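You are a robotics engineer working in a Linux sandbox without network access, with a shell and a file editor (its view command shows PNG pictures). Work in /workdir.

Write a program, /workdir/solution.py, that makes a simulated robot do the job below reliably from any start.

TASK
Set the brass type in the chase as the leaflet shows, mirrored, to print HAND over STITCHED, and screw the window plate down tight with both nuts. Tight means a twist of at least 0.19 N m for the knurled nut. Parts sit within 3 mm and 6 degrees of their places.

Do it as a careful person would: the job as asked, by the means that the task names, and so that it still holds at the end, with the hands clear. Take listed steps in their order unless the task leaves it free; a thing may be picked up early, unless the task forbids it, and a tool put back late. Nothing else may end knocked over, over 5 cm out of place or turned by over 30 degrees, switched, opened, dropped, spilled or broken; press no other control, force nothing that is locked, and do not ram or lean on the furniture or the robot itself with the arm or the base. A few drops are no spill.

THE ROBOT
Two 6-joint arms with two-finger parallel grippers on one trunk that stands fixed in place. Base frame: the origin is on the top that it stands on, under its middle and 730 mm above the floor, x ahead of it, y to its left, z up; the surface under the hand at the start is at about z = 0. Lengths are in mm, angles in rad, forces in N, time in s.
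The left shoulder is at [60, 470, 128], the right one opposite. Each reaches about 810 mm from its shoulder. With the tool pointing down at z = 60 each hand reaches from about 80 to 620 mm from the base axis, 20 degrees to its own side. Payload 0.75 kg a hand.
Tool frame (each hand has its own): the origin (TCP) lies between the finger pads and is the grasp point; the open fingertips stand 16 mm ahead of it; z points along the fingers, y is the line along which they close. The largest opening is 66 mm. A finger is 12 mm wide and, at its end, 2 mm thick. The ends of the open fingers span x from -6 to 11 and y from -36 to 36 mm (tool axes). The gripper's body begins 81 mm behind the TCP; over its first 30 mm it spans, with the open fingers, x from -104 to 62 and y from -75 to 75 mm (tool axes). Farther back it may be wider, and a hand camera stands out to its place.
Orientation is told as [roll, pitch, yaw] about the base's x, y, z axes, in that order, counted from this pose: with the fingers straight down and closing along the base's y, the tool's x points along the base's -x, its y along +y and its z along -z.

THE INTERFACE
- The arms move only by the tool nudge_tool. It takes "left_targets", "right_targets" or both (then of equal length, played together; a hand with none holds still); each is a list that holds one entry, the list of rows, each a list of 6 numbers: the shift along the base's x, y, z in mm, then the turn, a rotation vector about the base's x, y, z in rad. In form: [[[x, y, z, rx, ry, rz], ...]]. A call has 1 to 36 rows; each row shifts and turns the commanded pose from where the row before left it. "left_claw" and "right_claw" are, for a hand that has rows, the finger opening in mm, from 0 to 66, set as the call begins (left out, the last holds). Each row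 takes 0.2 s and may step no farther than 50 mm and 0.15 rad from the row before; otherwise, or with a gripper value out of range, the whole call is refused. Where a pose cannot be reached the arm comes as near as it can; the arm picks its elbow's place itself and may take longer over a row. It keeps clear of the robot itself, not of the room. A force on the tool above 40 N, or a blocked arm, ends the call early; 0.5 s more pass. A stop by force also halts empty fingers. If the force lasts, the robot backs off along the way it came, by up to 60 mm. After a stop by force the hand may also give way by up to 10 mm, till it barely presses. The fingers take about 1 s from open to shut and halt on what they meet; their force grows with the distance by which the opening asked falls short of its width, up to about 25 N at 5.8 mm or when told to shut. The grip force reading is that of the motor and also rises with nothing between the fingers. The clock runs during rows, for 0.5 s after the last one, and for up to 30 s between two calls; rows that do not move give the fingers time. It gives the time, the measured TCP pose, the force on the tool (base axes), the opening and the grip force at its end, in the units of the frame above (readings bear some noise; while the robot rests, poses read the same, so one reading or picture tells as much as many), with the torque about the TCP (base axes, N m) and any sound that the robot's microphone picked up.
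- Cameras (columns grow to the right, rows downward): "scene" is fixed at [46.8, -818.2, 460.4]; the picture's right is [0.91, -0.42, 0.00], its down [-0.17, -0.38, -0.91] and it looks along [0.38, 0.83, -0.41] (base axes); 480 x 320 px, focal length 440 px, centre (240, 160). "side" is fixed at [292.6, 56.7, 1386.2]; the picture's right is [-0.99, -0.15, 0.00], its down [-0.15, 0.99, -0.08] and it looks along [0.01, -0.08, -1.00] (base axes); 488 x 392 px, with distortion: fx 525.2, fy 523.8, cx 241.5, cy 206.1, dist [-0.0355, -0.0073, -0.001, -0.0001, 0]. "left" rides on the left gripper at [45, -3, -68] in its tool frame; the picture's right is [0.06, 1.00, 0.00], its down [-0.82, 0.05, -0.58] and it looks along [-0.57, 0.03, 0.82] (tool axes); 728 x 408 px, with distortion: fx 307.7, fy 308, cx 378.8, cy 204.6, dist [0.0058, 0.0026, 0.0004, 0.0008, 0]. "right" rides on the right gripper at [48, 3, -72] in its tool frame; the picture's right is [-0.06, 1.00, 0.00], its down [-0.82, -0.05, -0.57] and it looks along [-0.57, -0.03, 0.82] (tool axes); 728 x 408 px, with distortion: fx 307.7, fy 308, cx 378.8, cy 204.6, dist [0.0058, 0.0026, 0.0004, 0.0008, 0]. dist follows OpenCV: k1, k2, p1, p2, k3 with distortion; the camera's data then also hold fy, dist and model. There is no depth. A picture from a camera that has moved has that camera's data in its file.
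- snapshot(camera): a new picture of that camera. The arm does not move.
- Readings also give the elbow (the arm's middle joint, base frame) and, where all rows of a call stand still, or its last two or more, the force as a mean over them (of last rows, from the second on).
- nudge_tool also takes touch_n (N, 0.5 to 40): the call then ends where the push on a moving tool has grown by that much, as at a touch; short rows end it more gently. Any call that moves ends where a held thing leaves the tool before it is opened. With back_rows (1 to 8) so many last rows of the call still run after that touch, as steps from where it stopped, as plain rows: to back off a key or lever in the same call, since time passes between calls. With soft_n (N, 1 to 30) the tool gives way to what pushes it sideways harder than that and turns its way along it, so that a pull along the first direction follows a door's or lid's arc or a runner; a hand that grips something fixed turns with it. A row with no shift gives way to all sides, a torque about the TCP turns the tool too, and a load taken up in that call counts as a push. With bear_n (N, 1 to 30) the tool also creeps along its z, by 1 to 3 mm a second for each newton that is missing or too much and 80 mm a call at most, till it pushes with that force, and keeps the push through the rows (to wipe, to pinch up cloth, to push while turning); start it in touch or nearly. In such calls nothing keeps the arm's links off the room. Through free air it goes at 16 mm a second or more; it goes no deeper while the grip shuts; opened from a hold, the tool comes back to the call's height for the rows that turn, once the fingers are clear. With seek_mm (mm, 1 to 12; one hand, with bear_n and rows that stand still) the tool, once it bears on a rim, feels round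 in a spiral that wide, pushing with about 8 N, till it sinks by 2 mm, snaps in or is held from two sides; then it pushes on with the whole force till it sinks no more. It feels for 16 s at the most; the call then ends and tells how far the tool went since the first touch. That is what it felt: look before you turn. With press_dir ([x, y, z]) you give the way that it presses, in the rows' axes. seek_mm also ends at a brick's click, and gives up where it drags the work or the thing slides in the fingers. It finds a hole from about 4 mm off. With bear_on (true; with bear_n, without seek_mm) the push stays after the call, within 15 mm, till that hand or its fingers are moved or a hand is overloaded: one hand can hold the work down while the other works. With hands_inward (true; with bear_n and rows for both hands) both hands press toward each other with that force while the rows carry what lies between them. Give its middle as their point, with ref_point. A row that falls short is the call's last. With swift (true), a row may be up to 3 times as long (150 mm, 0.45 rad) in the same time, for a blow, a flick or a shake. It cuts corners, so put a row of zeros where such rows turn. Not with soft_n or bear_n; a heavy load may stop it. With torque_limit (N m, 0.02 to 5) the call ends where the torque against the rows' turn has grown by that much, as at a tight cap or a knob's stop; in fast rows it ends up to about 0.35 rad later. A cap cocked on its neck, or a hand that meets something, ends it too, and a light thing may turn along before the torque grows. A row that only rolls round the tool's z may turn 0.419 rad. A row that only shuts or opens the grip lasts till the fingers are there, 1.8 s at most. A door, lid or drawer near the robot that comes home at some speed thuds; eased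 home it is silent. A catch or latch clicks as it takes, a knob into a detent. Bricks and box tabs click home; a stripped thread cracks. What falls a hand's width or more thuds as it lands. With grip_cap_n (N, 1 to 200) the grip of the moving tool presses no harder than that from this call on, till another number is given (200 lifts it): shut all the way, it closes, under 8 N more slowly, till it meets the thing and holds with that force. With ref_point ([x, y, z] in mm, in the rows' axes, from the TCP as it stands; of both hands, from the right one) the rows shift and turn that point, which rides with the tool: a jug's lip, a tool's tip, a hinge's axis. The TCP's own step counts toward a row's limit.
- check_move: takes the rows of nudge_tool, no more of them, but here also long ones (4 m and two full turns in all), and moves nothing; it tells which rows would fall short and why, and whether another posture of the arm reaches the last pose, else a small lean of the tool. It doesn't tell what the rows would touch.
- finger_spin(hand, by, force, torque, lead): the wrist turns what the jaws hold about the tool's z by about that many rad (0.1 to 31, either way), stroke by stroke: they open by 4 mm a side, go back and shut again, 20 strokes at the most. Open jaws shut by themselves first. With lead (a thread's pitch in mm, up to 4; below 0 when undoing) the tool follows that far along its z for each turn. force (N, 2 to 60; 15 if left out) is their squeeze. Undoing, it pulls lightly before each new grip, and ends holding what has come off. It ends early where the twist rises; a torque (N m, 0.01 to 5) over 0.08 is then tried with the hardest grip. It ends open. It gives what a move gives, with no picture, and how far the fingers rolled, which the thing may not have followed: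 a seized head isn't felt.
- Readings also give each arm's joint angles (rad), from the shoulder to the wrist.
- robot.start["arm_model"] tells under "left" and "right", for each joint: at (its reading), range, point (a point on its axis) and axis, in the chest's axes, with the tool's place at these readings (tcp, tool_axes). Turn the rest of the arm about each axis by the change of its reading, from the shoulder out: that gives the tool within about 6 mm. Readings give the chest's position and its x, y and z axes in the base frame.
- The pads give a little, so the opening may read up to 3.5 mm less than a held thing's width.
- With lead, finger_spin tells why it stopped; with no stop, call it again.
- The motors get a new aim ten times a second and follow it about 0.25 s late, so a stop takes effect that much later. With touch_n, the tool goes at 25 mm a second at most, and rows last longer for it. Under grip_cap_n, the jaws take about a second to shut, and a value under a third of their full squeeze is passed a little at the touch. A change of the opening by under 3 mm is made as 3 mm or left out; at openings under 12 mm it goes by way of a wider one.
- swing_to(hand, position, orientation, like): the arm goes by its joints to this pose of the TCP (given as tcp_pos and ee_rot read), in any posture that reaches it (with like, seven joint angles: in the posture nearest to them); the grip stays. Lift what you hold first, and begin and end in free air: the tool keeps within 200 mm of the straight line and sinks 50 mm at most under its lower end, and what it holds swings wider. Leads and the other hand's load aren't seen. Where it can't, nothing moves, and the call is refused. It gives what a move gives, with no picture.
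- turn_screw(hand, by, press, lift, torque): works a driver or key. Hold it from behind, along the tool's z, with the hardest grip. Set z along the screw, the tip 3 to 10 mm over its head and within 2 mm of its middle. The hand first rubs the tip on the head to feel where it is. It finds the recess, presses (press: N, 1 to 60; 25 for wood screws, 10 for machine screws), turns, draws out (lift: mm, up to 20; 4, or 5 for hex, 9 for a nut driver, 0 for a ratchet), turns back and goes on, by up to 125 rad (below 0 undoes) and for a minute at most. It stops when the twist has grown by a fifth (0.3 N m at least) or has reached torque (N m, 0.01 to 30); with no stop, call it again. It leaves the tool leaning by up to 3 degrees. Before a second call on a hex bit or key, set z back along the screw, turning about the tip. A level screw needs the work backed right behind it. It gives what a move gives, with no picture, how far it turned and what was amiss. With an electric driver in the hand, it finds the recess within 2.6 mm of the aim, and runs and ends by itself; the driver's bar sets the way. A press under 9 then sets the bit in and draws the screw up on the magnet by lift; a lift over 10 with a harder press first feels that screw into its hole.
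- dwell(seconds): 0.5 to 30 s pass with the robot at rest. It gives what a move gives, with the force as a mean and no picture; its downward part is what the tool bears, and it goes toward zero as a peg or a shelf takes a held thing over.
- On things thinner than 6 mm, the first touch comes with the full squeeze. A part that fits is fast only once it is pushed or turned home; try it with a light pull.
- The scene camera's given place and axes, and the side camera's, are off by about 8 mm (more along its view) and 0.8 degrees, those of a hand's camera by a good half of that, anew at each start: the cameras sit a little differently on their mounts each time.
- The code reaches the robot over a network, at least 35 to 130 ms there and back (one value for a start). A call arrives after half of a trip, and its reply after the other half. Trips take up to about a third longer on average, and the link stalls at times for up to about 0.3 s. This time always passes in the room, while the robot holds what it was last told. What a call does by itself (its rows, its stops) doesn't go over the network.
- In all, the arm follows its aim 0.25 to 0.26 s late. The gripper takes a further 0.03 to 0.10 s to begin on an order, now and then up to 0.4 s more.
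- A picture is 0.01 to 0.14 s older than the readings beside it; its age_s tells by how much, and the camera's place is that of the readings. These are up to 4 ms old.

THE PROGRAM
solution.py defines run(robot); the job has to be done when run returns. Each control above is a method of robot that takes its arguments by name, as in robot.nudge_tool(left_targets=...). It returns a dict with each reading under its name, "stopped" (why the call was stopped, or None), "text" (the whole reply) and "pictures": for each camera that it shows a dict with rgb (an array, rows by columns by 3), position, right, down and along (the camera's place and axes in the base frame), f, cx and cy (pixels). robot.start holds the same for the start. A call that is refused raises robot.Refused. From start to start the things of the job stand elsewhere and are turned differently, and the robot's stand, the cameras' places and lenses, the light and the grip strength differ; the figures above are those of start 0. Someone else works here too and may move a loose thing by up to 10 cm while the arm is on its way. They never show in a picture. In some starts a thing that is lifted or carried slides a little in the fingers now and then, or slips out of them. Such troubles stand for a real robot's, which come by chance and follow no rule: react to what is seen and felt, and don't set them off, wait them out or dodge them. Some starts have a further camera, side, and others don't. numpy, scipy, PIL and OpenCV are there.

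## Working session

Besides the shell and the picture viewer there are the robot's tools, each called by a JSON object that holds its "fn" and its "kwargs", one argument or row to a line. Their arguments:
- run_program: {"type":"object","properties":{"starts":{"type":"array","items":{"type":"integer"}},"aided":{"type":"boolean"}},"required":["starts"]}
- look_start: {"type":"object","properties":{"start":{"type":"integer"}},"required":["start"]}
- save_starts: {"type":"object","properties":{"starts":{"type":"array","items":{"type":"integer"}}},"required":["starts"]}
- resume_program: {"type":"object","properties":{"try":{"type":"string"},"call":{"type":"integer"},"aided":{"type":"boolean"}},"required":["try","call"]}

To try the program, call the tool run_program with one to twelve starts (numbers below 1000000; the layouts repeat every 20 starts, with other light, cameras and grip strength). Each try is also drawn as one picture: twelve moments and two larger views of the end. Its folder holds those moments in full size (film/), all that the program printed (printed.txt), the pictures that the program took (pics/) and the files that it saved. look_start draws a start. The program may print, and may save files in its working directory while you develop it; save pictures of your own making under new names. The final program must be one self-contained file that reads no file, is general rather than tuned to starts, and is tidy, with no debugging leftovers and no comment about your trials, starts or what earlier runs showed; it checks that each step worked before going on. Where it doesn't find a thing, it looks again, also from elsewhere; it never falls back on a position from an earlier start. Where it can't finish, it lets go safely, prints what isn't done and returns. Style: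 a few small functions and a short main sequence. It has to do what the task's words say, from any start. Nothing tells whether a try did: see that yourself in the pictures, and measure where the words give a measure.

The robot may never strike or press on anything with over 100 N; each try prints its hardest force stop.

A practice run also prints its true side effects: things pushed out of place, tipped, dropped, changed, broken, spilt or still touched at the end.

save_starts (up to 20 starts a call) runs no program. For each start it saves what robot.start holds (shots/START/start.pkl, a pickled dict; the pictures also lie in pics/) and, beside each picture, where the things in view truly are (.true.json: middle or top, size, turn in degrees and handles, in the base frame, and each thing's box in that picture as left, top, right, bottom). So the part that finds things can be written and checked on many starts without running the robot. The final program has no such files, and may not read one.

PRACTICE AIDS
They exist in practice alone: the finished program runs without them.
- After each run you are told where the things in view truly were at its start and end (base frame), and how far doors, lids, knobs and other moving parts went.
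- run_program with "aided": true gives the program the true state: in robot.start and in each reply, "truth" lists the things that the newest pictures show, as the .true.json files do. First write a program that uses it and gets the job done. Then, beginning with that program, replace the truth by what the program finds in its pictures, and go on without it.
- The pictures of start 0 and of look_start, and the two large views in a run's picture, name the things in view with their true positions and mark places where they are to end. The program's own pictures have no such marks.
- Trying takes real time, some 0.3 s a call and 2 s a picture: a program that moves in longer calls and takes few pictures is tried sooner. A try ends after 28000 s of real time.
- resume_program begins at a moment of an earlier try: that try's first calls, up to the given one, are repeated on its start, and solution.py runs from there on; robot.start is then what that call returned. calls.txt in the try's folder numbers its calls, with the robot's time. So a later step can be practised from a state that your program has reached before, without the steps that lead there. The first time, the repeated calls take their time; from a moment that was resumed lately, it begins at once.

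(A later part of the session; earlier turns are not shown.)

```bash
cd /workdir && cat src/k_clamp.py src/w_main.py; cat log.py; cat build.sh tr.sh ed.py
```

```text
def set_plate(bench, seat):
    """Hook the far window over its row, then rock the plate level so that the near row and the studs pass too."""
    arm, slant = bench.arm, (0.17, 0.015)
    approach(bench, seat, (0, 0, 45))
    for firm in (3, 5, 4):
        hover(bench, seat, (-2.5, 2.5, 24, *slant), (1.5, 1.5, 4))
        arm.go(over(bench, seat, -2.5, 2.5, 17.5, *slant), pace=4)
        steps = [(-2.5, 2.5, 13.5, *slant), (-2.5, -1 - firm, 11.5, *slant), (1 + firm, -firm, 10.5, *slant), (0, firm, 9.5, 0.17),
                 (0, firm, 8.5, 0.06), (0, -firm, 7.5, 0.06), (0, -firm, 6), (0, firm, 4), (0, 0, -1)]
        for _ in range(3):
            arm.push(*[over(bench, seat, *step) for step in steps], pace=3)
            watch_chase(bench, 2)
            x, y, z = offset(bench, seat, arm.held.thing.pose)[:3]
            if z < 5:
                let_go(arm, 66)
                return True
            steps = [(firm * np.cos(a), firm * np.sin(a), z - 4, 0, 0, 0.012 * np.sin(2.5 * a)) for a in np.arange(13)]
            steps.append((0, 0, z - 7))
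        arm.go(shift(z=12) @ arm.pose, pace=6)
    return False


WOUND, UNWOUND, ON_TIP = -2.9, 2.95, 6.3  # the last joint at the ends of a stroke; a loose nut's height over its seat
WIDE = 37  # the opening round a nut


def across(bench, seat):
    """The nut's seat, turned so that a hand over it looks across the chase with most of a stroke before it."""
    seats = [seat @ turn(Z * side * PI / 2) for side in (-1, 1)]
    return max(seats, key=lambda seat: wrap(bench.arm.winding(bench.chase @ seat) + 0.25))


def start_nut(bench, seat):
    """Press the nut lightly on its stud, and slide it about till the stud's tip takes it."""
    arm, aim = bench.arm, np.zeros(2)
    seat = across(bench, seat) @ turn(-Z * heading(arm.held.hold))
    approach(bench, seat, (0, 0, 45))
    hover(bench, seat, (0, 0, 11.5), (1.2, 1.2, 2.5))
    arm.go(over(bench, seat, 0, 0, 8), pace=2)
    for _ in range(6):
        arm.push(over(bench, seat, *aim, 5), pace=1.5)
        watch_chase(bench, 2)
        off = offset(bench, seat, arm.held.thing.pose)
        if norm(off[:2]) < 0.9 and off[2] < ON_TIP + 1.2:
            arm.relax()
            arm.grip(WIDE)
            arm.held, bench.strokes = None, 0
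            return True
        aim = 0.6 * aim - off[:2] - 0.5 * unit(off[:2])
    arm.go(shift(z=12) @ arm.pose, pace=6)
    return False


def surround_nut(bench, seat, height, aside=0.0):
    """Bring the open fingers round the nut on its stud, clear of the plate; the nut's height over its seat."""
    arm = bench.arm
    roll_open(arm, arm.winding(bench.chase @ seat))
    for _ in range(10):
        view = watch_chase(bench, 8, [(MOUNTED[NUT], bench.chase @ seat @ shift(z=height))])
        pose, share, _ = max((fit(view, MOUNTED[NUT], bench.chase @ seat @ shift(z=z), [1, 1, 2, .02, .02, .0002],
                                  [(CHASES[bench.count], bench.chase)], (8, 4, 2, 2)) for z in (height, 1)),
                             key=lambda result: result[1])
        height = offset(bench, seat, pose)[2] if share > 0.6 else height
        hand = bench.chase @ seat @ shift(aside, 0, 14.9 + 0.35 * height)
        off = abs(between(np.eye(4), inv(hand) @ arm.pose))
        if (off < (2.2, 2.5, 1.3 + 0.2 * height, .035, .035, .2)).all():
            arm.relax(hand)
            return height
        if off[1] > 4.5 and off[2] > 4 + height or off[1] > 9:
            arm.go(arm.pose @ shift(z=max(0, 20 - off[2])), hand @ shift(z=20), pace=12)
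        else:
            arm.go(hand, pace=8)
            arm.settle(hand, 1.3)
    raise Trouble("the fingers do not get round the nut")


def roll_open(arm, angle):
    if arm.roll(angle - arm.winding(), torque_limit=0.12):
        raise Trouble("the open fingers have met something")


def grip_nut(bench, seat, force):
    bench.arm.grip(0, grip_cap_n=force)
    bench.strokes += 1
    if bench.arm.opening < 15:
        bench.on_stud = False
        bench.things.append(Thing(NUT, bench.chase @ seat))
        raise Trouble("the nut is not on its stud")


def screw_down(bench, seat):
    """Run the nut down with a light grip, stroke by stroke, and tighten it with the hardest; whether it is tight."""
    arm, seat, height, firm = bench.arm, across(bench, seat), ON_TIP, 0
    if norm(offset(bench, seat, arm.pose)[:3]) > 35:
        arm.travel(bench.chase @ seat @ shift(z=HOVER), WIDE)
        watch_chase(bench, 33)
    while firm < 2:
        high = height > 2.2
        height = surround_nut(bench, seat, height, 0 if high else 1.5)
        if height < ON_TIP - 3 - 1.2 * bench.strokes:  # it takes the thread with one face only, else it slides down
            bench.things.append(turned_over(Thing(NUT, bench.chase @ seat @ shift(z=height), 1)))
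            bench.on_stud = False
            break
        if bench.strokes > 22:
            raise Unfinished("the nut does not get tight")
        if high and height > 2:
            roll_open(arm, UNWOUND)
            grip_nut(bench, seat, 8)
            arm.roll(WOUND - UNWOUND, torque_limit=0.1)
            height -= 0.9
        else:
            grip_nut(bench, seat, FULL)
            twist = tighten(arm)
            firm += (twist > 0.25) + (twist > 0.31)
        arm.grip(WIDE, grip_cap_n=FULL)
    arm.go(arm.pose @ shift(z=18), arm.pose @ shift(z=HOVER), pace=14)
    return firm >= 2


def tighten(arm):
    """One stroke in short steps, till the twist stays well over that of a tight nut; the twist that it has borne."""
    twists = [0.0] * 3
    while arm.winding() > WOUND + 0.3 and arm.opening > 21 and sum(twist > 0.25 for twist in twists) < 4:
        arm.roll(-0.3 if len(twists) > 3 and twists[-1] < 0.1 else -0.06)
        twists.append(float(arm.reply[arm.hand + "_moment"][2]))
    arm.relax()
    return sorted(twists)[-3]


# ---------------------------------------------------------------- the job

def title(name):
    return {BLANK: "blank", "*": "lozenge", UNREAD: "block", NUT: NUT, PLATE: PLATE}.get(name, name + " block")


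def seated(bench, thing):
    """Whether the thing is the next part and sits in its place, or is a nut on its stud."""
    name, seat = PARTS[bench.count], SEATS[bench.count]
    limits = (4, 4, 10, .2, .2, 4) if name == NUT else (3, 2.5, 3, .09, .09, .09)
    return thing.name == name and any((abs(offset(bench, seat, twin.pose)) < limits).all() for twin in twins(thing))


def in_place(bench):
    """Whether the part just let go of shows in its seat. If not, it is noted as a loose thing there."""
    view = watch_chase(bench, 8)
    thing = Thing(PARTS[bench.count], bench.chase @ SEATS[bench.count], 1)
    pose, share, _ = fit(view, SHAPES[thing.name], thing.pose, [2, 2, 2, .02, .02, .04], bench.under(thing))
    if share > (0.47 if thing.name == PLATE else 0.55) and seated(bench, thing._replace(pose=pose)):
        return True
    bench.things.append(thing)
    return False


def ready(bench):
    """Whether the hand holds the next part so that it can put it in."""
    name, held = PARTS[bench.count], bench.arm.held
    return (held.direct and held.thing.name == name and fit_to_set(name, held.hold, 2.5) and bench.troubles < 3
            and effort(bench.arm, over(bench, SEATS[bench.count], 0, 0, 0)) < np.inf)


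def attempt(bench):
    """Fetch the next part and put it in, or else put it on the mat for a better grip; whether it is mounted."""
    name, seat = PARTS[bench.count], SEATS[bench.count]
    if not (bench.arm.held or bench.on_stud):
        grip = find(bench, name)
        if not seated(bench, grip.thing):
            pick(bench, grip)
        else:
            bench.forget(*[thing for thing in bench.things if apart(thing, grip.thing) < 5])
            if name != NUT:
                return True
            bench.on_stud = True
    if bench.arm.held:
        if not (ready(bench) and {PLATE: set_plate, NUT: start_nut}.get(name, set_block)(bench, seat)):
            put_aside(bench)
            return False
        bench.on_stud = name == NUT
    return screw_down(bench, seat) if bench.on_stud else in_place(bench)


def mount(bench):
    """Mount the next part, beginning again after trouble."""
    trouble, bench.failed, bench.on_stud, bench.strokes = None, [], False, 0
    for _ in range(20):
        try:
            if trouble:
                regain(bench)
            if isinstance(trouble, ChaseLost):
                bench.find_chase()
            trouble = None
            if attempt(bench):
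                bench.count += 1
                return
        except (Trouble, bench.arm.robot.Refused) as error:
            trouble = error
    raise Unfinished(f"the {title(PARTS[bench.count])} could not be put in")


def prepare(bench):
    """Calibrate the cameras and find the things."""
    for _ in range(3):
        try:
            for arm in bench.arms:
                arm.calibrate()
            return bench.survey()
        except (Trouble, bench.arms[0].robot.Refused):
            bench.use(None)
    raise Unfinished("the chase was not found")


def retire(bench):
    """Put down whatever is held, and take the hands clear."""
    for _ in range(3):
        try:
            if bench.arm:
                regain(bench)
                if bench.arm.held:
                    put_aside(bench)
            return bench.use(None)
        except (Trouble, Unfinished, bench.arm.robot.Refused):
            pass


def run(robot):
    bench = Bench(robot)
    try:
        prepare(bench)
        while bench.count < len(PARTS):
            mount(bench)
        print("The type is set and both nuts are tight.")
    except Unfinished as reason:
        print(f"Not done: {reason}. Still to mount: {', '.join(title(name) for name in PARTS[bench.count:])}.")
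    finally:
        retire(bench)


import pickle as _pk, time as _time, sys as _sys, traceback as _tb
np.set_printoptions(precision=1, suppress=True, linewidth=190)
READS,  LOG, _S = [], [], dict(t=0, calls=0)
import builtins as _bi
_F = []
def print(*a, **k):
    if not _F: _F.append(open("trace.txt", "w"))
    _bi.print(*a, file=_F[0], flush=True)
    if str(a[0]).startswith(("END", "Not done", "The type", "RESULT")): _bi.print(*a)
def d6(a, b):
    m = inv(a) @ b
    return np.r_[m[:3, 3], np.degrees(rotvec(m))]
def _p(t): return "%s%s %s %.2f" % (t.name, "" if stands(t) else "~%.1f" % t.pose[2, 2], np.r_[middle_of(t), np.degrees(heading(t.pose))].round().astype(int), t.quality)
def _logged_look(self):
    reply = self.robot.snapshot(camera=self.hand)
    pic, t = reply["pictures"][self.hand], reply.get("truth") or []
    t = t["things"] if isinstance(t, dict) else t
    if _S["bench"].count >= 16 and _S.get("truth"):
        for x in t:
            if "plate" in x["name"] or "nut" in x["name"]: print("        TRUE", *[v for k, v in x.items() if k != "box"])
    v = self.view(pic).hide_fingers(self.opening)
    f = _sys._getframe(1)
    while f.f_code.co_name in ("watch_held", "watch_chase", "w", "hover"): f = f.f_back
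    LOG.append(dict(pic={**pic, "rgb": None}, snap=len(LOG) + _S.get("cal", 0), hand=v.hand, mount=self.mount, op=self.opening, h=self.hand, tag=f.f_code.co_name, t=self.reply["time"],
                    chase=_S["bench"].chase, count=_S["bench"].count, truth=t, held=self.held and (self.held.thing.name, self.held.hold)))
    v.n = len(LOG) - 1
    return v
Arm.look = _logged_look
_read = Arm.read
def _logged_read(self, reply):
    _S["t"] = reply["time"]; _S["calls"] += 1; _read(self, reply)
    if hasattr(self, "aim") and any(w in reply["text"] for w in ("short", "reach", "near")): print("   TEXT", _S["t"], reply["stopped"], [l[:300] for l in reply["text"].split("\n") if any(w in l for w in ("short", "reach", "near"))])
    if _time.time() - _T0 > globals().get("CAP", 3700) and not _S.get("cut"): _S["cut"] = 1; raise Unfinished("DEV TIME CAP")
    if hasattr(self, "aim"): READS.append((reply["time"], self.hand, self.joints, self.solve(self.aim, self.joints), reply[self.hand + "_wrist_force"], reply[self.hand + "_moment"], self.forward(self.joints)[1], self.opening, _sys._getframe(2).f_code.co_name))
Arm.read = _logged_read
_binit = Bench.__init__
def _init(self, robot):
    _S["bench"] = self; _binit(self, robot)
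Bench.__init__ = _init
def _wrap(name, before=None, after=None, space=None):
    space = space or globals()
    f = space[name] if isinstance(space, dict) else getattr(space, name)
    def w(*a, **k):
        if before: print(before(*a, **k))
        r = f(*a, **k)
        if after:
            t = after(r, *a, **k)
            if t: print(t)
        return r
    if isinstance(space, dict): space[name] = w
    else: setattr(space, name, w)
def _state(b):
    return dict(chase=b.chase, count=b.count, things=[t._replace(view=None)[:3] for t in b.things], free=b.free, green=b.green, mounts=[a.mount for a in b.arms], t=_S["t"], n=len(LOG))
STATES = []
def _mount(b):
    name = PARTS[b.count]; _S["seat"] = SEATS[b.count]; STATES.append(_state(b))
    return "== %s %d  t=%.0f view %d real %.0f cpu %.0f" % (name, b.count, _S["t"], len(LOG), _time.time() - _T0, _time.process_time())
_wrap("mount", _mount)
_wrap("survey", None, lambda r, b: "survey chase %s free %d\n  " % (None if b.chase is None else d6(np.eye(4), b.chase), b.free.sum()) + "\n  ".join(map(_p, b.things)), Bench)
_wrap("search_for", lambda b, n, near: "  SEARCH %s near %s view %d" % (n, near, len(LOG)), None, Bench)
_wrap("sight", None, lambda r, b, h, g: "  sight v%d %s -> %s" % (len(LOG) - 1, _p(h), r and _p(r)))
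_wrap("choose_grip", None, lambda r, b, t, *a: None if r else "  NO GRIP " + _p(t))
_wrap("pick", lambda b, g: "  pick %s skew %.1f cost %.2f direct %d lean %s op %.0f x %s z %s" % (g.arm.hand, norm(rotvec(g.skew)), g.cost, g.direct, g.lean and round(g.lean, 2), g.opening, *((g.thing.pose @ g.hold)[:3, [0, 2]].T * 10)),
      lambda r, b, g: "   held v%d op %.1f off %s" % (len(LOG) - 1, g.arm.opening, d6(g.hold, g.arm.held.hold)))
_wrap("put_aside", None, lambda r, b: "  ASIDE v%d %s" % (len(LOG) - 1, _p(b.things[-1])))
_fit = fit
def fit(*a, **k):
    r = _fit(*a, **k); _S["fitpose"] = r[0]; _S["q"] = _S.get("q", [])[-3:] + [r[1:]]; return r
_wrap("watch_chase", None, lambda r, b, reach, o=(): "    v%d %s q %.2f %.2f/%d C %s F %s" % (len(LOG) - 1, b.arm.held and d6(b.chase @ _S["seat"], b.arm.held.thing.pose), b.arm.held.thing.quality if b.arm.held else 0, *_S["q"][-1], d6(np.eye(4), b.chase)[[0, 1, 2, 5]], np.array(b.arm.reply[b.arm.hand + "_wrist_force"]).round().astype(int)))
_wrap("in_place", None, lambda r, b: "   IN PLACE %s %s q %.2f/%d" % (r, d6(b.chase @ _S["seat"], _S["fitpose"]), *_S["q"][-1]))
def _roll(r, a, angle, *k, **kk):
    f = _sys._getframe(2).f_code.co_name; _S.setdefault("tw", [])
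    if f == "tighten": _S["tw"].append("%.2f:%.2f" % (a.winding(), a.reply[a.hand + "_moment"][2]))
    if r: return "     ROLL STOP %s %.2f j6 %.2f op %.1f %s" % (f, angle, a.joints[5], a.opening, r[:70])
    if f == "screw_down": return "     stroke op %.1f" % a.opening
_wrap("roll", None, _roll, Arm)
def _tight(r, a):
    t, _S["tw"] = _S["tw"], []
    return "     TIGHTEN %.2f op %.1f %s" % (r, a.opening, " ".join(t[-8:]))
_wrap("tighten", None, _tight)
_wrap("surround_nut", None, lambda r, b, s, h, a=0: "   NUT v%d h %.1f -> %.1f fit %s q %.2f/%d hand %s" % (len(LOG) - 1, h, r, d6(b.chase @ s, _S["fitpose"]), *_S["q"][-1], d6(b.chase @ s, b.arm.pose)))
_wrap("regain", lambda b: "   TROUBLE %s" % (_sys._getframe(2).f_locals.get("trouble") or _sys._getframe(3).f_locals.get("trouble")))
_wrap("calibrate", None, lambda r, a: _S.update(cal=_S.get("cal", 0) + 1), Arm)
_wrap("find_chase", lambda b: "  FIND CHASE", None, Bench)
_T0 = _time.time()
_run = run
def run(robot):
    try: globals().get("main", _run)(robot)
    except Exception: print("END", _tb.format_exc())
    finally:
        import resource
        print("END t=%.0f calls %d views %d real %.0f cpu %.0f mem %.0f" % (_S["t"], _S["calls"], len(LOG), _time.time() - _T0, _time.process_time(), resource.getrusage(0).ru_maxrss / 1e3))
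        _pk.dump(LOG, open("log.pkl", "wb")); _pk.dump(READS, open("reads.pkl", "wb")); _pk.dump(STATES + [_state(_S["bench"])], open("states.pkl", "wb"))
#!/bin/bash
# build.sh [extra files]: concatenates the sources
cd /workdir; cat src/[a-w]_*.py "$@" > solution.py; python3 -m py_compile solution.py && wc -l solution.py
#!/bin/bash
# tr.sh run from-pattern n width
grep -v "^    v" runs/$1/trace.txt | sed -n "/$2/,\$p" | cut -c1-${4:-160} | head -${3:-30}
def sub(f,a,b):
    f=f if f in ('log.py',) else '/workdir/src/'+f.replace('src/','').replace('.py','')+'.py'; s=open(f).read(); assert s.count(a)==1,(f,a,s.count(a)); open(f,'w').write(s.replace(a,b))
def cut(f,a,b,new):
    """replace from marker a up to (not incl.) marker b (None = end)"""
    f=f if f in ('log.py',) else '/workdir/src/'+f.replace('src/','').replace('.py','')+'.py'; s=open(f).read(); i=s.index(a); j=len(s) if b is None else s.index(b,i+1); open(f,'w').write(s[:i]+new+s[j:])
```

```bash
cd /workdir && cat t9.py; ./tr.sh 033_start15 "== nut 17" 110 200
```

```text
from dev import *
import sys
for run in sys.argv[1:]:
    R=pickle.load(open(f'runs/{run}/reads.pkl','rb')); print('##',run); cur=[]
    for k,r in enumerate(R):
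        if r[8]=='w' and k+1<len(R):
            pass
    names=[r[8] for r in R]
    i=0
    while i<len(R):
        if names[i]=='w':
            j=i
            while j<len(R) and names[j]=='w': j+=1
            seg=R[i:j]
            d=[abs(b[2][5]-a[2][5]) for a,b in zip([R[i-1]]+seg,seg)]
            if len(seg)>=3 and max(d)<0.4 and seg[0][7]<30:
                a0=R[i-1][2][5]
                txt=' '.join('%.2f:%.0f'%(abs(r[2][5]-a0),100*r[5][2]) for r in seg[-13:])
                if max(r[5][2] for r in seg)>0.15: print('t%.0f op %.1f-%.1f n%d'%(seg[0][0],R[i-1][7],seg[-1][7],len(seg)),txt)
            i=j
        else: i+=1
== nut 17  t=913 view 220 real 1558 cpu 117
  sight v220 nut [208  91  16 -48] 1.02 -> nut [205  93  20 173] 1.00
  pick left skew 0.0 cost 0.27 direct 1 lean None op 40 x [-1.3 -9.9  0.3] z [-1.4  0.5  9.9]
   held v223 op 25.0 off [ 0.7 -0.1 -1.   0.  -1.   0.1]
   NUT v228 h 6.3 -> 6.8 fit [-0.6 -0.3  6.6  0.1  0.6 -0. ] q 0.91/120 hand [ 0.9 -1.4 19.3 -0.3 -0.2  0.1]
     stroke op 22.0
   NUT v230 h 5.9 -> 6.0 fit [-0.7  0.1  5.8 -0.   0.2  0. ] q 0.90/118 hand [-0.5 -0.  16.5 -0.2  0.1 -0.1]
     stroke op 24.5
   NUT v231 h 5.1 -> 5.1 fit [-0.8  0.1  5.   0.3  0.3 -0. ] q 0.88/115 hand [ 0.9 -1.6 18.7 -0.2  0.  -0.1]
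     stroke op 24.5
   NUT v232 h 4.2 -> 4.2 fit [-0.8  0.1  4.1  0.2  0.4 -0. ] q 0.87/116 hand [-0.2 -0.8 18.7 -0.  -0.2  0.3]
     ROLL STOP screw_down -5.85 j6 -2.84 op 0.0 stopped in row 15 (left hand): the held thing left the tool; the comma
     ROLL STOP roll_open 3.81 j6 -1.15 op 37.1 stopped in row 6 (left hand): the torque grew by the amount asked; the
   TROUBLE the open fingers have met something
   NUT v235 h 6.3 -> 3.6 fit [-0.9  0.1  3.4 -0.1 -0.   0. ] q 0.83/110 hand [ 1.4 -1.5 13.8  0.1  0.  -0. ]
     stroke op 25.4
   NUT v236 h 2.7 -> 2.6 fit [-1.   0.1  2.6 -0.1  0.   0. ] q 0.88/118 hand [ 0.1 -1.  14.8  0.1  0.  -0.5]
     stroke op 24.5
   NUT v237 h 1.7 -> 1.7 fit [-1.   0.   1.7  0.   0.1 -0. ] q 0.89/120 hand [ 1.  -0.5 15.2  0.1  0.1 -0.4]
     TIGHTEN 0.05 op 23.9 -0.51:0.05 -0.81:0.05 -1.11:0.04 -1.41:0.02 -1.71:0.03 -2.01:0.05 -2.31:0.05 -2.62:0.04
   NUT v238 h 1.7 -> 1.1 fit [-1.   0.1  1.1 -0.1  0.   0. ] q 0.88/119 hand [ 1.1 -0.5 16.   0.1 -0.1 -0. ]
   TROUBLE stopped in row 1 (left hand): the held thing left the tool; the commanded pose is now the measured one
   NUT v241 h 6.3 -> 0.9 fit [-1.   0.   0.9  0.2  0.2 -0. ] q 0.88/121 hand [ 1.7 -2.1 14.5 -0.  -0.1 -0.2]
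     TIGHTEN 0.29 op 24.5 0.86:0.20 0.80:0.21 0.74:0.16 0.68:0.13 0.62:0.08 0.34:0.34 0.27:0.29 0.22:0.36
   NUT v242 h 0.9 -> 0.8 fit [-1.   0.1  0.8  0.2  0.  -0. ] q 0.85/115 hand [ 1.3 -0.9 15.5 -0.   0.3 -0.1]
     TIGHTEN 0.12 op 3.4 1.03:0.01 0.75:0.29 0.69:0.27 0.62:0.12 0.55:0.09 0.25:0.04 -0.05:-0.08
   NUT v244 h 0.8 -> 1.0 fit [-1.1  0.   1.   0.1 -0.  -0. ] q 0.87/118 hand [ 1.5 -0.3 15.1  0.  -0.1  0.2]
     TIGHTEN 0.29 op 24.5 -0.44:0.29 -0.51:0.17 -0.56:0.23 -0.63:0.14 -0.69:0.15 -0.76:0.06 -1.04:0.31 -1.10:0.29
== nut 18  t=1140 view 245 real 1972 cpu 127
  sight v245 nut [ 186 -195    3    3] 1.00 -> nut [ 177 -193    5   -1] 0.95
  pick right skew 0.0 cost 0.04 direct 1 lean None op 40 x [10.  -0.2  0.6] z [-0.6  0.  10. ]
   held v248 op 23.9 off [-0.4  0.   0.6 -0.1 -0.2 -0.3]
   NUT v252 h 6.3 -> 6.8 fit [-0.8  0.3  6.7 -0.2 -0.4 -0. ] q 0.75/96 hand [ 0.3  0.2 19.6 -0.3 -0.1 -0.2]
     stroke op 24.5
   NUT v253 h 5.9 -> 5.8 fit [-0.8  0.3  5.8 -0.1 -0.4 -0. ] q 0.73/94 hand [ 0.2 -0.  18.9 -0.3  0.1 -0.1]
     stroke op 24.5
   NUT v254 h 4.9 -> 4.9 fit [-0.8  0.3  4.8 -0.2 -0.2 -0. ] q 0.73/94 hand [ 0.7  0.1 18.6 -0.3 -0.2 -0.4]
     stroke op 24.5
   NUT v256 h 4.0 -> 4.1 fit [-0.8  0.3  4.  -0.  -0.2 -0. ] q 0.78/104 hand [ 0.9  1.1 16.  -0.1 -0.2 -0.1]
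     stroke op 24.5
   NUT v257 h 3.2 -> 3.3 fit [-0.8  0.3  3.2 -0.  -0.1 -0. ] q 0.73/95 hand [ 0.2  0.2 17.6 -0.1 -0.  -0.4]
     stroke op 24.5
   NUT v258 h 2.4 -> 2.4 fit [-0.9  0.3  2.4  0.2  0.1  0. ] q 0.73/98 hand [ 0.8 -0.1 16.3 -0.4 -0.  -0.1]
     stroke op 24.5
   NUT v260 h 1.5 -> 1.3 fit [-0.7  0.3  1.3 -0.1 -0.1 -0. ] q 0.72/95 hand [ 1.2 -0.1 14.5 -0.2  0.  -0.2]
   TROUBLE stopped in row 1 (right hand): the held thing left the tool; the commanded pose is now the measured one
   NUT v264 h 6.3 -> 0.6 fit [-0.7  0.4  0.6  0.1 -0.1  0. ] q 0.84/114 hand [-1.5  0.3 14.9 -0.3  0.2  0.1]
   TROUBLE stopped in row 1 (right hand): the held thing left the tool; the commanded pose is now the measured one
   NUT v268 h 6.3 -> 0.8 fit [-0.7  0.4  0.8  0.   0.1  0. ] q 0.86/118 hand [-0.2 -1.  15.4  0.3  0.1 -0.1]
   TROUBLE stopped in row 1 (right hand): the held thing left the tool; the commanded pose is now the measured one
   NUT v271 h 6.3 -> 0.9 fit [-0.6  0.3  0.9 -0.  -0.  -0. ] q 0.86/119 hand [-2.1 -1.1 15.9 -0.   0.3 -0. ]
     ROLL STOP tighten -0.30 j6 -1.40 op 0.0 stopped in row 1 (right hand): the held thing left the tool; the comma
     TIGHTEN 0.03 op 0.0 1.79:0.19 1.72:0.03 1.42:0.03 2.11:-0.02 1.83:0.17 1.76:0.11 1.69:0.03 1.40:0.02
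   NUT v274 h 0.9 -> 1.1 fit [-0.6  0.2  1.1  0.2  0.3  0. ] q 0.84/111 hand [-0.4 -0.5 14.8 -0.3  0.5 -0. ]
     TIGHTEN 0.27 op 20.7 1.68:0.28 1.61:0.19 1.56:0.11 1.49:0.06 1.20:0.22 1.14:0.16 1.07:0.14 1.01:0.12
   NUT v277 h 1.1 -> 1.1 fit [-0.6  0.3  1.1  0.1  0.3  0. ] q 0.84/117 hand [ 0.1 -1.  17.1  0.   0.3 -0.1]
     ROLL STOP tighten -0.06 j6 -1.24 op 0.0 stopped in row 1 (right hand): the held thing left the tool; the comma
     TIGHTEN 0.20 op 0.0 2.07:0.03 1.78:0.22 1.73:0.25 1.66:0.20 1.59:0.00 1.31:0.18 1.24:0.02
   NUT v282 h 1.1 -> 1.0 fit [-0.5  0.3  1.   0.1  0.3  0. ] q 0.80/104 hand [ 0.9 -0.1 14.1 -0.1  0.2  0.1]
     TIGHTEN 0.18 op 20.9 1.64:0.26 1.58:0.18 1.52:0.16 1.45:0.15 1.39:0.06 1.09:0.13 1.03:0.13 0.97:0.16
   NUT v284 h 1.0 -> 1.1 fit [-0.4  0.3  1.1  0.1  0.4  0. ] q 0.82/111 hand [ 1.1  1.5 16.3 -0.   0.   0.1]
     ROLL STOP tighten -0.30 j6 -0.78 op 0.0 stopped in row 1 (right hand): the held thing left the tool; the comma
     TIGHTEN 0.22 op 0.0 1.71:0.29 1.64:0.25 1.57:0.17 1.51:0.17 1.44:0.04 1.16:0.22 1.08:0.03 0.78:0.01
     ROLL STOP roll_open 1.32 j6 -1.88 op 37.1 stopped in row 4 (right hand): the torque grew by the amount asked; th
   TROUBLE the open fingers have met something
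   NUT v288 h 6.3 -> 1.4 fit [-0.6  0.1  1.3  0.2  0.7  0. ] q 0.80/113 hand [ 0.3 -0.1 14.6  0.1 -0.  -0.1]
   TROUBLE stopped in row 1 (right hand): the held thing left the tool; the commanded pose is now the measured one
   NUT v292 h 6.3 -> 1.7 fit [-0.6  0.   1.6  0.3  0.7  0. ] q 0.79/108 hand [ 0.   0.6 14.9  0.1  0.1  0. ]
     TIGHTEN 0.24 op 13.3 2.03:0.12 1.97:0.06 1.68:0.25 1.62:0.27 1.56:0.24 1.49:0.22 1.42:0.02 1.13:0.07
   NUT v295 h 1.7 -> 1.5 fit [-0.5  0.   1.5  0.   0.7  0. ] q 0.79/106 hand [ 2.6 -0.5 15.9 -0.  -0.1  0.1]
     TIGHTEN 0.28 op 24.1 1.28:0.07 1.00:0.28 0.93:0.25 0.87:0.22 0.80:0.14 0.75:0.15 0.68:0.09 0.41:0.31
   NUT v296 h 1.5 -> 1.5 fit [-0.6 -0.   1.5 -0.2  0.5  0. ] q 0.83/115 hand [ 0.1 -1.5 16.8 -0.4  0.4  0.3]
     ROLL STOP tighten -0.30 j6 -0.73 op 0.0 stopped in row 1 (right hand): the held thing left the tool; the comma
     TIGHTEN 0.24 op 0.0 1.41:0.12 1.35:0.15 1.29:0.14 1.23:0.19 1.17:0.24 1.11:0.24 1.04:0.09 0.73:-0.03
   NUT v300 h 1.5 -> 1.5 fit [-0.5  0.   1.5  0.   0.7  0. ] q 0.83/115 hand [ 1.2  1.2 14.8 -0.2  0.1 -0.1]
     TIGHTEN 0.32 op 24.7 0.18:0.22 0.11:0.17 0.05:0.15 -0.01:0.08 -0.29:0.38 -0.36:0.37 -0.42:0.32 -0.48:0.27
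The type is set and both nuts are tight.
   TROUBLE None
END t=1546 calls 1069 views 301 real 2737 cpu 148 mem 347
```

```bash
cd /workdir && ./py t9.py 033_start15 033_start5 033_start3 2>&1 | cut -c1-330 | head -70
```

```text
## 033_start15
t1055 op 24.1-10.3 n23 2.56:28 2.61:31 2.68:25 2.74:25 2.81:20 2.87:16 2.93:12 2.99:11 3.06:-1 3.35:23 3.40:22 3.47:6 3.77:4
t1092 op 24.1-24.5 n11 0.04:16 0.09:29 0.15:24 0.22:20 0.28:21 0.34:16 0.40:13 0.46:8 0.74:34 0.81:29 0.86:36
t1106 op 24.3-17.8 n7 0.05:1 0.33:29 0.39:27 0.46:12 0.52:9 0.83:4 1.12:-8
t1121 op 24.5-24.5 n20 0.94:19 1.01:17 1.07:17 1.13:11 1.19:6 1.47:29 1.55:17 1.60:23 1.66:14 1.73:15 1.80:6 2.07:31 2.14:29
t1256 op 23.9-10.1 n22 2.75:4 3.05:2 3.36:3 3.64:8 3.94:23 4.00:24 4.07:31 4.12:26 4.18:18 4.25:25 4.30:10 4.38:6 4.67:6
t1293 op 24.7-15.5 n5 0.05:1 0.33:20 0.40:20 0.47:4 0.76:2
t1310 op 24.8-9.4 n5 0.05:1 0.33:18 0.39:19 0.47:3 0.76:3
t1328 op 24.7-0.0 n5 0.06:-2 0.34:17 0.41:11 0.48:3 0.78:0
t1345 op 24.8-20.9 n11 0.05:6 0.33:31 0.40:27 0.46:28 0.53:19 0.58:11 0.65:6 0.94:22 1.00:16 1.07:14 1.13:12
t1364 op 24.8-0.0 n7 0.05:3 0.34:22 0.39:25 0.46:20 0.53:0 0.81:18 0.88:1
t1390 op 25.0-20.9 n11 0.05:10 0.11:6 0.39:28 0.45:26 0.51:18 0.58:16 0.64:15 0.71:6 1.01:13 1.07:13 1.13:16
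t1409 op 25.0-0.0 n10 0.06:11 0.12:6 0.39:29 0.46:25 0.52:17 0.59:17 0.65:4 0.94:22 1.02:3 1.32:1
t1436 op 25.0-7.9 n9 0.04:14 0.11:8 0.39:24 0.46:24 0.52:19 0.58:3 0.87:18 0.94:7 1.25:1
t1458 op 25.0-19.1 n8 0.05:12 0.11:6 0.39:25 0.46:27 0.52:24 0.58:22 0.65:2 0.94:7
t1473 op 25.0-24.3 n16 0.45:30 0.52:22 0.58:19 0.64:12 0.70:11 0.77:7 1.05:28 1.12:25 1.18:22 1.25:14 1.30:15 1.37:9 1.65:31
t1492 op 25.0-0.0 n14 0.11:12 0.17:5 0.46:23 0.52:27 0.58:23 0.65:12 0.71:15 0.77:14 0.83:19 0.88:24 0.94:24 1.02:9 1.32:-3
t1517 op 25.0-24.7 n26 1.30:13 1.37:8 1.65:22 1.72:25 1.78:20 1.83:22 1.90:17 1.97:15 2.03:8 2.30:38 2.37:37 2.43:32 2.50:27
## 033_start5
t951 op 24.3-24.3 n23 3.05:5 3.35:3 3.65:5 3.93:24 3.99:32 4.05:32 4.12:17 4.18:22 4.25:13 4.31:11 4.37:11 4.44:7 4.72:25
t976 op 24.7-9.9 n11 0.05:9 0.33:30 0.40:27 0.46:22 0.52:21 0.59:12 0.65:10 0.71:22 0.76:24 0.81:26 0.89:-3
t998 op 25.1-0.0 n8 0.05:11 0.12:-3 0.39:22 0.46:21 0.53:8 0.82:24 0.88:9 1.19:7
t1020 op 25.1-19.4 n9 0.05:9 0.34:26 0.40:28 0.46:22 0.52:19 0.59:10 0.65:8 0.95:9 1.24:26
t1036 op 25.1-20.9 n11 0.06:10 0.11:6 0.39:27 0.46:23 0.52:22 0.58:22 0.65:11 0.71:9 1.01:15 1.07:18 1.13:14
t1053 op 25.1-24.3 n22 1.06:28 1.12:20 1.19:22 1.25:19 1.32:9 1.59:25 1.66:23 1.72:25 1.78:23 1.85:11 1.91:15 1.97:8 2.24:41
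t1251 op 24.3-24.3 n17 1.25:6 1.54:5 1.84:1 2.14:18 2.20:26 2.25:28 2.31:30 2.37:25 2.44:22 2.50:20 2.56:14 2.63:9 2.91:32
t1271 op 25.1-24.7 n6 0.05:15 0.11:8 0.39:31 0.44:36 0.50:31 0.57:32
## 033_start3
t874 op 24.7-24.7 n19 1.84:6 2.14:4 2.45:1 2.75:-1 3.05:1 3.34:2 3.64:4 3.94:8 4.25:8 4.54:13 4.60:14 4.66:17 4.72:19
t900 op 24.5-24.3 n5 0.05:1 0.33:35 0.39:43 0.44:49 0.50:44
t1158 op 24.1-24.1 n13 0.05:0 0.35:5 0.65:3 0.94:12 1.01:11 1.06:17 1.12:14 1.18:24 1.23:22 1.29:29 1.35:35 1.40:43 1.46:45
```

```bash
cd /workdir && cat c1.py; for s in 12 5 16; do echo "#### $s"; sed -n '/== nut 17/,$p' runs/033_start$s/trace.txt | grep -E "^    v|NUT|TIGHTEN|TROUBLE|==|ROLL" | awk '/^    v/{c=$0; sub(/.* C /,"",c); sub(/ F.*/,"",c); next} /NUT/{s=$0; sub(/fit.*hand/,"hand",s); print s, "C", c; next} {print substr($0,1,120)}' | head -64; done
```

```text
from dev import *
import sys
for run in sys.argv[1:]:
    L=pickle.load(open(f'runs/{run}/log.pkl','rb')); last=None; out=[]
    for i,l in enumerate(L):
        c=[t for t in l['truth'] if 'chase' in t['name']]
        if not c: continue
        p=np.r_[c[0]['centre'][:2],c[0]['yaw']]
        if last is not None and (norm(p[:2]-last[:2])>2.5 or abs(p[2]-last[2])>1.5): out.append('  v%d-%d n%d %s/%s %s %s'%(li,i,l['count'],L[li]['tag'],l['tag'],l['h'][0],(p-last).round(0)))
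        last,li=p,i
    print(run); print('\n'.join(out))
#### 12
== nut 17  t=700 view 194 real 1249 cpu 105
   NUT v203 h 6.3 -> 6.4 hand [-0.8 -0.5 20.8 -0.7 -0.6 -0.2] C [307.1  18.8  22.4  91.9]
   NUT v205 h 5.5 -> 5.4 hand [-1.7  0.5 15.   0.1 -0.2  0.1] C [307.   18.5  22.4  91.9]
   NUT v206 h 4.5 -> 4.7 hand [ 0.3 -0.6 17.   0.1  0.3 -0.2] C [307.   18.6  22.5  91.9]
   NUT v207 h 3.8 -> 3.7 hand [ 0.4 -0.5 16.  -0.2  0.  -0.3] C [307.   18.4  22.3  91.9]
   NUT v208 h 2.8 -> 2.7 hand [ 0.4 -0.5 16.8 -0.2  0.1 -0.3] C [307.5  18.3  22.1  92.2]
   NUT v209 h 1.8 -> 1.9 hand [-0.  -0.5 16.5 -0.1 -0.2  0.1] C [307.   18.4  22.3  91.9]
     TIGHTEN 0.05 op 24.4 -0.51:0.02 -0.81:0.00 -1.11:-0.02 -1.41:0.03 -1.71:0.03 -2.00:0.05 -2.30:0.05 -2.61:0.02
   NUT v210 h 1.9 -> 1.4 hand [ 0.1  0.1 16.6 -0.1  0.  -0.1] C [307.1  18.3  22.3  92. ]
     TIGHTEN 0.06 op 23.7 -0.51:0.06 -0.80:0.03 -1.10:0.06 -1.40:0.04 -1.70:0.04 -2.01:0.03 -2.31:0.05 -2.61:0.03
   NUT v211 h 1.4 -> 0.9 hand [ 1.6  0.  16.6  0.   0.  -0. ] C [307.4  18.2  22.3  92. ]
     TIGHTEN 0.39 op 23.9 0.10:0.07 -0.20:0.02 -0.50:0.05 -0.80:0.09 -1.08:0.29 -1.15:0.39 -1.20:0.46 -1.25:0.49
== nut 18  t=839 view 212 real 1506 cpu 111
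   NUT v228 h 6.3 -> 0.7 hand [ 0.4  0.6 16.  -0.1  0.1  0.1] C [301.   16.   29.8  93.8]
   NUT v252 h 6.3 -> 0.8 hand [ 0.4  1.  14.6  0.1 -0.1  0.2] C [301.   16.2  29.8  93.8]
   NUT v277 h 6.3 -> 6.6 hand [ 1.6  1.1 15.8  0.4 -0.   0.1] C [301.1  15.5  29.8  93.6]
   NUT v278 h 5.7 -> 5.8 hand [ 1.9  1.9 11.6  0.5 -0.1  0. ] C [298.5  13.1  29.6  92.8]
   NUT v280 h 4.9 -> 4.9 hand [ 2.   0.6 13.8  0.2 -0.1  0.1] C [296.7   9.4  29.9  91.6]
   NUT v281 h 4.0 -> 4.0 hand [ 2.2  1.8 11.3  0.6 -0.1  0. ] C [295.2   7.3  30.   91.3]
   NUT v282 h 3.1 -> 2.9 hand [ 1.7  0.7 11.7  0.5 -0.   0.1] C [293.5   4.7  29.9  90.4]
   NUT v284 h 2.0 -> 1.9 hand [ 2.4  0.6 14.2  0.2  0.1 -0. ] C [292.1   2.   30.2  89.5]
     TIGHTEN 0.08 op 23.9 -0.68:0.05 -0.98:0.08 -1.28:0.03 -1.58:0.01 -1.88:0.06 -2.18:0.08 -2.48:0.09 -2.78:0.09
   NUT v286 h 1.9 -> 1.3 hand [ 2.9  0.7 13.6  0.1  0.1 -0. ] C [289.4  -0.6  30.3  88.3]
     TIGHTEN 0.10 op 23.9 -1.36:0.09 -1.67:0.10 -1.73:0.07 -2.02:0.08 -2.32:0.10 -2.39:0.13 -2.45:0.07 -2.75:0.06
   NUT v288 h 1.3 -> 0.9 hand [ 3.1  0.9 14.1 -0.1  0.1  0.2] C [286.6  -3.3  30.4  87. ]
     TIGHTEN 0.35 op 23.9 0.17:0.15 0.11:0.22 0.04:0.23 -0.01:0.25 -0.06:0.34 -0.13:0.35 -0.18:0.47 -0.24:0.51
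   TROUBLE None
#### 5
== nut 17  t=790 view 219 real 1389 cpu 102
   NUT v239 h 6.3 -> 6.9 hand [ 2.  -2.  17.8 -0.2 -0.   0.1] C [242.6  51.3  39.3 -89.6]
   NUT v240 h 6.0 -> 6.1 hand [ 1.5  0.2 16.7  0.1  0.  -0.5] C [242.2  51.8  39.1 -89.4]
   NUT v241 h 5.2 -> 5.0 hand [ 0.6 -0.2 16.8 -0.2  0.1 -0.2] C [242.6  51.9  39.1 -89.5]
   NUT v242 h 4.1 -> 4.2 hand [ 1.  -0.7 17.4 -0.1  0.1 -0.2] C [242.6  51.8  39.  -89.5]
   NUT v243 h 3.3 -> 3.3 hand [ 1.2 -0.4 16.4 -0.2  0.2 -0.1] C [242.7  51.9  39.2 -89.5]
   NUT v244 h 2.4 -> 2.3 hand [ 0.8 -0.5 16.4 -0.2 -0.  -0.2] C [242.6  52.   39.1 -89.5]
   NUT v245 h 1.4 -> 1.5 hand [ 1.4 -1.3 15.8 -0.5  0.3 -0.4] C [242.8  52.5  39.2 -89.5]
     TIGHTEN 0.25 op 24.3 -2.01:0.32 -2.08:0.17 -2.14:0.22 -2.20:0.13 -2.27:0.11 -2.33:0.11 -2.39:0.07 -2.68:0.25
   NUT v246 h 1.5 -> 0.9 hand [ 1.  -0.7 16.5 -0.1  0.4 -0.2] C [242.4  52.8  38.8 -89.6]
   TROUBLE stopped in row 1 (right hand): the held thing left the tool; the commanded pose is now the measured one
   NUT v250 h 6.3 -> 1.0 hand [-0.1 -1.5 15.1 -0.1 -0.1  0.1] C [239.7  60.6  39.  -90.9]
     ROLL STOP tighten -0.30 j6 -0.82 op 0.0 stopped in row 1 (right hand): the held thing left the tool; the comma
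     TIGHTEN 0.21 op 0.0 1.96:0.11 1.89:-0.03 1.62:0.22 1.55:0.21 1.48:0.08 1.20:0.24 1.13:0.09 0.82:0.05
   NUT v254 h 1.0 -> 0.9 hand [ 0.6  0.4 14.6 -0.   0.   0.1] C [237.9  69.7  38.8 -91.9]
     TIGHTEN 0.26 op 19.4 1.64:0.26 1.58:0.28 1.52:0.22 1.46:0.19 1.39:0.10 1.33:0.08 1.02:0.09 0.73:0.26
   NUT v257 h 0.9 -> 1.0 hand [ 2.1 -0.4 14.4 -0.1 -0.1  0.1] C [237.   74.8  38.6 -92.4]
     TIGHTEN 0.22 op 20.5 1.51:0.23 1.45:0.22 1.39:0.22 1.31:0.11 1.25:0.09 0.96:0.15 0.90:0.18 0.83:0.14
   NUT v260 h 1.0 -> 1.0 hand [ 2.4 -0.7 15.7 -0.2 -0.   0.2] C [236.8  78.4  38.5 -92.6]
     TIGHTEN 0.28 op 23.9 0.37:0.25 0.29:0.23 0.23:0.25 0.17:0.23 0.10:0.11 0.05:0.15 -0.01:0.08 -0.29:0.41
== nut 18  t=1073 view 261 real 1912 cpu 116
   NUT v279 h 6.3 -> 6.1 hand [ 2.1  1.  18.5 -0.2  0.2  0.5] C [249.3  68.9  35.  -87.2]
   NUT v281 h 5.2 -> 5.2 hand [-0.3  1.1 18.4  0.2  0.3  0.1] C [249.   68.9  34.4 -87.3]
   NUT v283 h 4.3 -> 4.3 hand [ 0.2  1.  16.6  0.3  0.3  0.4] C [248.9  68.9  34.5 -87.3]
   NUT v284 h 3.4 -> 3.4 hand [ 0.9  0.1 18.   0.   0.3  0.2] C [249.   68.8  34.7 -87.2]
   NUT v286 h 2.5 -> 2.5 hand [ 0.   0.5 15.2  0.3  0.2  0.1] C [249.4  68.8  34.4 -87.2]
   NUT v287 h 1.6 -> 1.6 hand [ 1.   0.1 17.   0.2  0.4 -0. ] C [249.1  68.9  34.6 -87.3]
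     TIGHTEN 0.06 op 23.9 -0.51:0.07 -0.81:0.03 -1.11:0.05 -1.41:0.00 -1.71:0.01 -2.01:0.03 -2.31:0.03 -2.61:0.04
   NUT v289 h 1.6 -> 1.2 hand [ 1.9  1.  15.4  0.2  0.3  0.1] C [249.2  68.8  34.6 -87.4]
     TIGHTEN 0.06 op 23.9 -0.52:0.03 -0.82:0.04 -1.13:0.04 -1.42:0.04 -1.72:0.06 -2.02:0.06 -2.32:0.02 -2.62:0.04
   NUT v291 h 1.2 -> 0.5 hand [ 2.1 -0.6 16.1  0.   0.2  0.5] C [249.1  68.8  34.9 -87.4]
     TIGHTEN 0.28 op 24.3 -1.22:0.28 -1.28:0.30 -1.34:0.25 -1.40:0.22 -1.46:0.20 -1.52:0.14 -1.60:0.09 -1.87:0.32
   NUT v293 h 0.5 -> 0.1 hand [ 1.6  0.  15.2  0.2  0.3  0.1] C [249.1  68.7  34.7 -87.4]
     TIGHTEN 0.31 op 24.7 0.98:0.15 0.92:0.08 0.64:0.31 0.58:0.36 0.52:0.31 0.46:0.32
   TROUBLE None
#### 16
== nut 17  t=1126 view 271 real 1914 cpu 128
   TROUBLE it found no way there; nothing moved
   NUT v287 h 6.3 -> 6.3 hand [-0.8 -0.1 17.5 -0.2 -0.2 -0.1] C [ 437.2   13.1   29.9 -109.1]
   NUT v288 h 5.4 -> 5.4 hand [ 0.   0.  16.2 -0.2 -0.   0.2] C [ 437.1   13.2   30.1 -109.2]
   NUT v289 h 4.5 -> 4.6 hand [ 0.9 -0.4 16.5 -0.1  0.2  0.1] C [ 437.2   13.1   30.2 -109.1]
   NUT v290 h 3.7 -> 3.5 hand [ 0.4 -0.9 16.7 -0.4 -0.  -0.2] C [ 437.2   13.3   30.  -109.1]
   NUT v291 h 2.6 -> 2.7 hand [ 0.5 -0.9 17.2 -0.3  0.1  0.2] C [ 437.2   12.9   30.1 -109.2]
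   NUT v292 h 1.8 -> 1.8 hand [ 0.9 -0.  16.9 -0.1  0.1  0.2] C [ 437.5   13.1   30.1 -109.2]
     TIGHTEN 0.06 op 24.8 -0.79:0.03 -1.09:0.04 -1.40:0.02 -1.70:0.05 -2.00:0.04 -2.29:0.06 -2.59:0.03 -2.89:0.07
   NUT v293 h 1.8 -> 1.0 hand [ 0.6 -0.3 14.8 -0.3  0.3  0.2] C [ 436.9   13.2   29.9 -109.1]
     TIGHTEN 0.07 op 23.8 -0.80:0.01 -1.10:0.03 -1.40:0.03 -1.70:0.03 -1.99:0.07 -2.29:0.01 -2.59:0.08 -2.89:0.14
   NUT v295 h 1.0 -> 0.2 hand [ 0.7 -0.1 14.1 -0.   0.2  0.1] C [ 436.9   13.2   29.9 -109.2]
     TIGHTEN 0.27 op 24.4 1.74:0.26 1.67:0.19 1.60:0.19 1.55:0.15 1.48:0.14 1.42:0.08 1.15:0.36 1.08:0.31
   NUT v297 h 0.2 -> 0.2 hand [ 1.9 -0.4 16.5 -0.3  0.3  0.2] C [ 437.1   13.1   30.3 -109.3]
   TROUBLE stopped in row 1 (right hand): the held thing left the tool; the commanded pose is now the measured one
   NUT v304 h 6.3 -> 0.1 hand [-0.5  0.  13.8  0.   0.1  0.3] C [ 437.1   19.    30.1 -110.3]
     TIGHTEN 0.23 op 16.6 1.45:0.15 1.39:0.14 1.33:0.11 1.28:0.21 1.22:0.26 1.16:0.16 1.09:0.10 1.03:0.14
   NUT v306 h 0.1 -> 0.1 hand [ 2.5  0.5 16.2 -0.2  0.1  0.1] C [ 437.9   20.4   30.3 -110.4]
     TIGHTEN 0.30 op 23.6 1.27:0.05 0.99:0.30 0.92:0.30 0.86:0.30 0.79:0.14 0.73:0.11 0.67:0.17 0.61:0.27
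   NUT v310 h 0.1 -> -0.2 hand [ 0.4  1.1 15.6 -0.1 -0.3  0.2] C [ 438.6   20.4   30.3 -110.7]
   TROUBLE stopped in row 1 (right hand): the held thing left the tool; the commanded pose is now the measured one
   NUT v314 h 6.3 -> 0.5 hand [-1.1 -0.  16.2 -0.   0.1  0.2] C [ 441.5   30.    29.8 -110.4]
   TROUBLE stopped in row 1 (right hand): the held thing left the tool; the commanded pose is now the measured one
   NUT v318 h 6.3 -> 0.3 hand [ 0.5  0.4 14.4 -0.  -0.2  0.2] C [ 443.1   37.6   29.8 -111.2]
     TIGHTEN 0.28 op 23.2 1.43:0.23 1.37:0.16 1.30:0.11 1.25:0.10 1.18:0.14 1.13:0.24 1.08:0.30 1.01:0.34
   NUT v320 h 0.3 -> 0.0 hand [ 3.1 -0.2 16.   0.   0.2 -0.1] C [ 443.3   38.1   30.  -111.2]
     TIGHTEN 0.26 op 24.6 1.49:0.26 1.43:0.24 1.36:0.22 1.30:0.14 1.24:0.14 1.18:0.08 0.90:0.27 0.83:0.26
== nut 18  t=1507 view 321 real 2559 cpu 148
   NUT v338 h 6.3 -> -0.3 hand [-1.   0.  16.   0.2  0.  -0.2] C [ 448.8   38.5   20.1 -114.6]
   TROUBLE the nut is not where it was
   TROUBLE the chase is not where it was
   NUT v374 h 6.3 -> 5.2 hand [-0.1  0.8 15.9 -0.1  0.4  0.1] C [ 449.1   38.5   20.3 -114.8]
   NUT v376 h 4.3 -> 4.4 hand [-0.1  0.3 15.  -0.1  0.5  0.1] C [ 448.7   38.9   19.9 -114.4]
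   NUT v377 h 3.5 -> 3.5 hand [ 0.6  0.7 15.4  0.2  0.2 -0.1] C [ 448.6   38.8   20.3 -114.4]
   NUT v382 h 2.6 -> 2.5 hand [-0.2 -0.1 16.   0.1 -0.1 -0.1] C [ 448.6   39.1   20.3 -114.4]
   NUT v386 h 1.6 -> 1.8 hand [ 1.6 -1.1 14.3 -0.1  0.3 -0.1] C [ 448.4   38.9   20.3 -114.5]
     TIGHTEN 0.05 op 24.0 -0.66:0.04 -0.96:0.02 -1.25:0.05 -1.55:0.00 -1.85:0.05 -2.15:0.01 -2.45:0.05 -2.75:0.04
   NUT v391 h 1.8 -> 1.4 hand [ 2.9  1.2 17.6  0.  -0.2  0.1] C [ 449.    38.5   20.  -114.7]
     TIGHTEN 0.05 op 24.0 -0.66:0.01 -0.95:0.01 -1.26:0.03 -1.55:0.07 -1.85:0.06 -2.16:0.03 -2.45:0.05 -2.76:0.04
   NUT v394 h 1.4 -> 0.7 hand [ 1.6 -0.1 14.8  0.1 -0.1 -0.2] C [ 450.4   38.1   20.1 -115.3]
     TIGHTEN 0.05 op 24.0 -0.67:0.01 -0.97:0.02 -1.28:0.06 -1.57:0.05 -1.87:0.02 -2.17:-0.01 -2.47:0.04 -2.77:0.08
   NUT v396 h 0.7 -> 0.3 hand [ 1.8 -1.4 15.2 -0.2  0.  -0.4] C [ 450.7   38.    20.  -115.4]
     TIGHTEN 0.05 op 24.0 -0.67:0.00 -0.97:0.02 -1.28:0.01 -1.58:0.02 -1.87:0.04 -2.17:0.05 -2.48:0.08 -2.77:0.06
   TROUBLE the chase is not where it was
   NUT v403 h 6.3 -> -0.6 hand [ 0.3  0.3 16.2 -0.3 -0.2  0.2] C [ 451.9   37.5   20.  -115.9]
     TIGHTEN 0.03 op 24.0 -0.68:0.04 -0.98:0.00 -1.28:0.02 -1.58:0.00 -1.88:0.03 -2.18:0.05 -2.48:-0.01 -2.78:0.02
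   NUT v406 h -0.6 -> -0.6 hand [ 1.7 -1.  10.5 -0.1  0.8 -0.2] C [ 452.1   37.7   19.8 -115.8]
     TIGHTEN 0.29 op 24.8 -0.61:0.21 -0.67:0.15 -0.73:0.20 -0.80:0.11 -0.86:0.09 -1.14:0.38 -1.20:0.35 -1.27:0.27
   TROUBLE the chase is not where it was
   NUT v417 h 6.3 -> -0.8 hand [-0.2 -0.2 12.8  0.3  0.2  0. ] C [ 452.1   37.2   20.4 -116. ]
     TIGHTEN 0.22 op 20.0 -0.13:0.20 -0.20:0.14 -0.26:0.14 -0.31:0.15 -0.37:0.22 -0.43:0.25 -0.51:-0.10 -0.79:0.14
   TROUBLE the chase is not where it was
   NUT v424 h 6.3 -> -0.6 hand [-0.   0.2 14.1  0.  -0.2  0.3] C [ 453.8   36.2   19.8 -117. ]
     TIGHTEN 0.27 op 17.6 0.03:0.24 -0.04:0.24 -0.09:0.31 -0.15:0.29 -0.22:0.08 -0.52:0.27 -0.59:-0.06 -0.90:-0.14
   TROUBLE the chase is not where it was
   TROUBLE the chase is not where it was
   NUT v436 h 6.3 -> -1.0 hand [ 0.9  0.5 13.8 -0.1 -0.1  0.1] C [ 456.1   34.1   19.9 -118.2]
     TIGHTEN 0.27 op 19.6 0.17:0.07 -0.11:0.28 -0.18:0.19 -0.24:0.07 -0.53:0.19 -0.59:0.27 -0.67:0.07 -0.94:0.42
   NUT v441 h -1.0 -> -0.9 hand [ 1.9 -0.5 13.1 -0.   0.2 -0.2] C [ 460.    31.1   19.9 -120.1]
     TIGHTEN 0.32 op 17.8 0.13:0.03 -0.15:0.33 -0.21:0.32 -0.27:0.25 -0.36:0.04 -0.63:0.23 -0.71:0.01 -0.99:0.32
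   TROUBLE None
```

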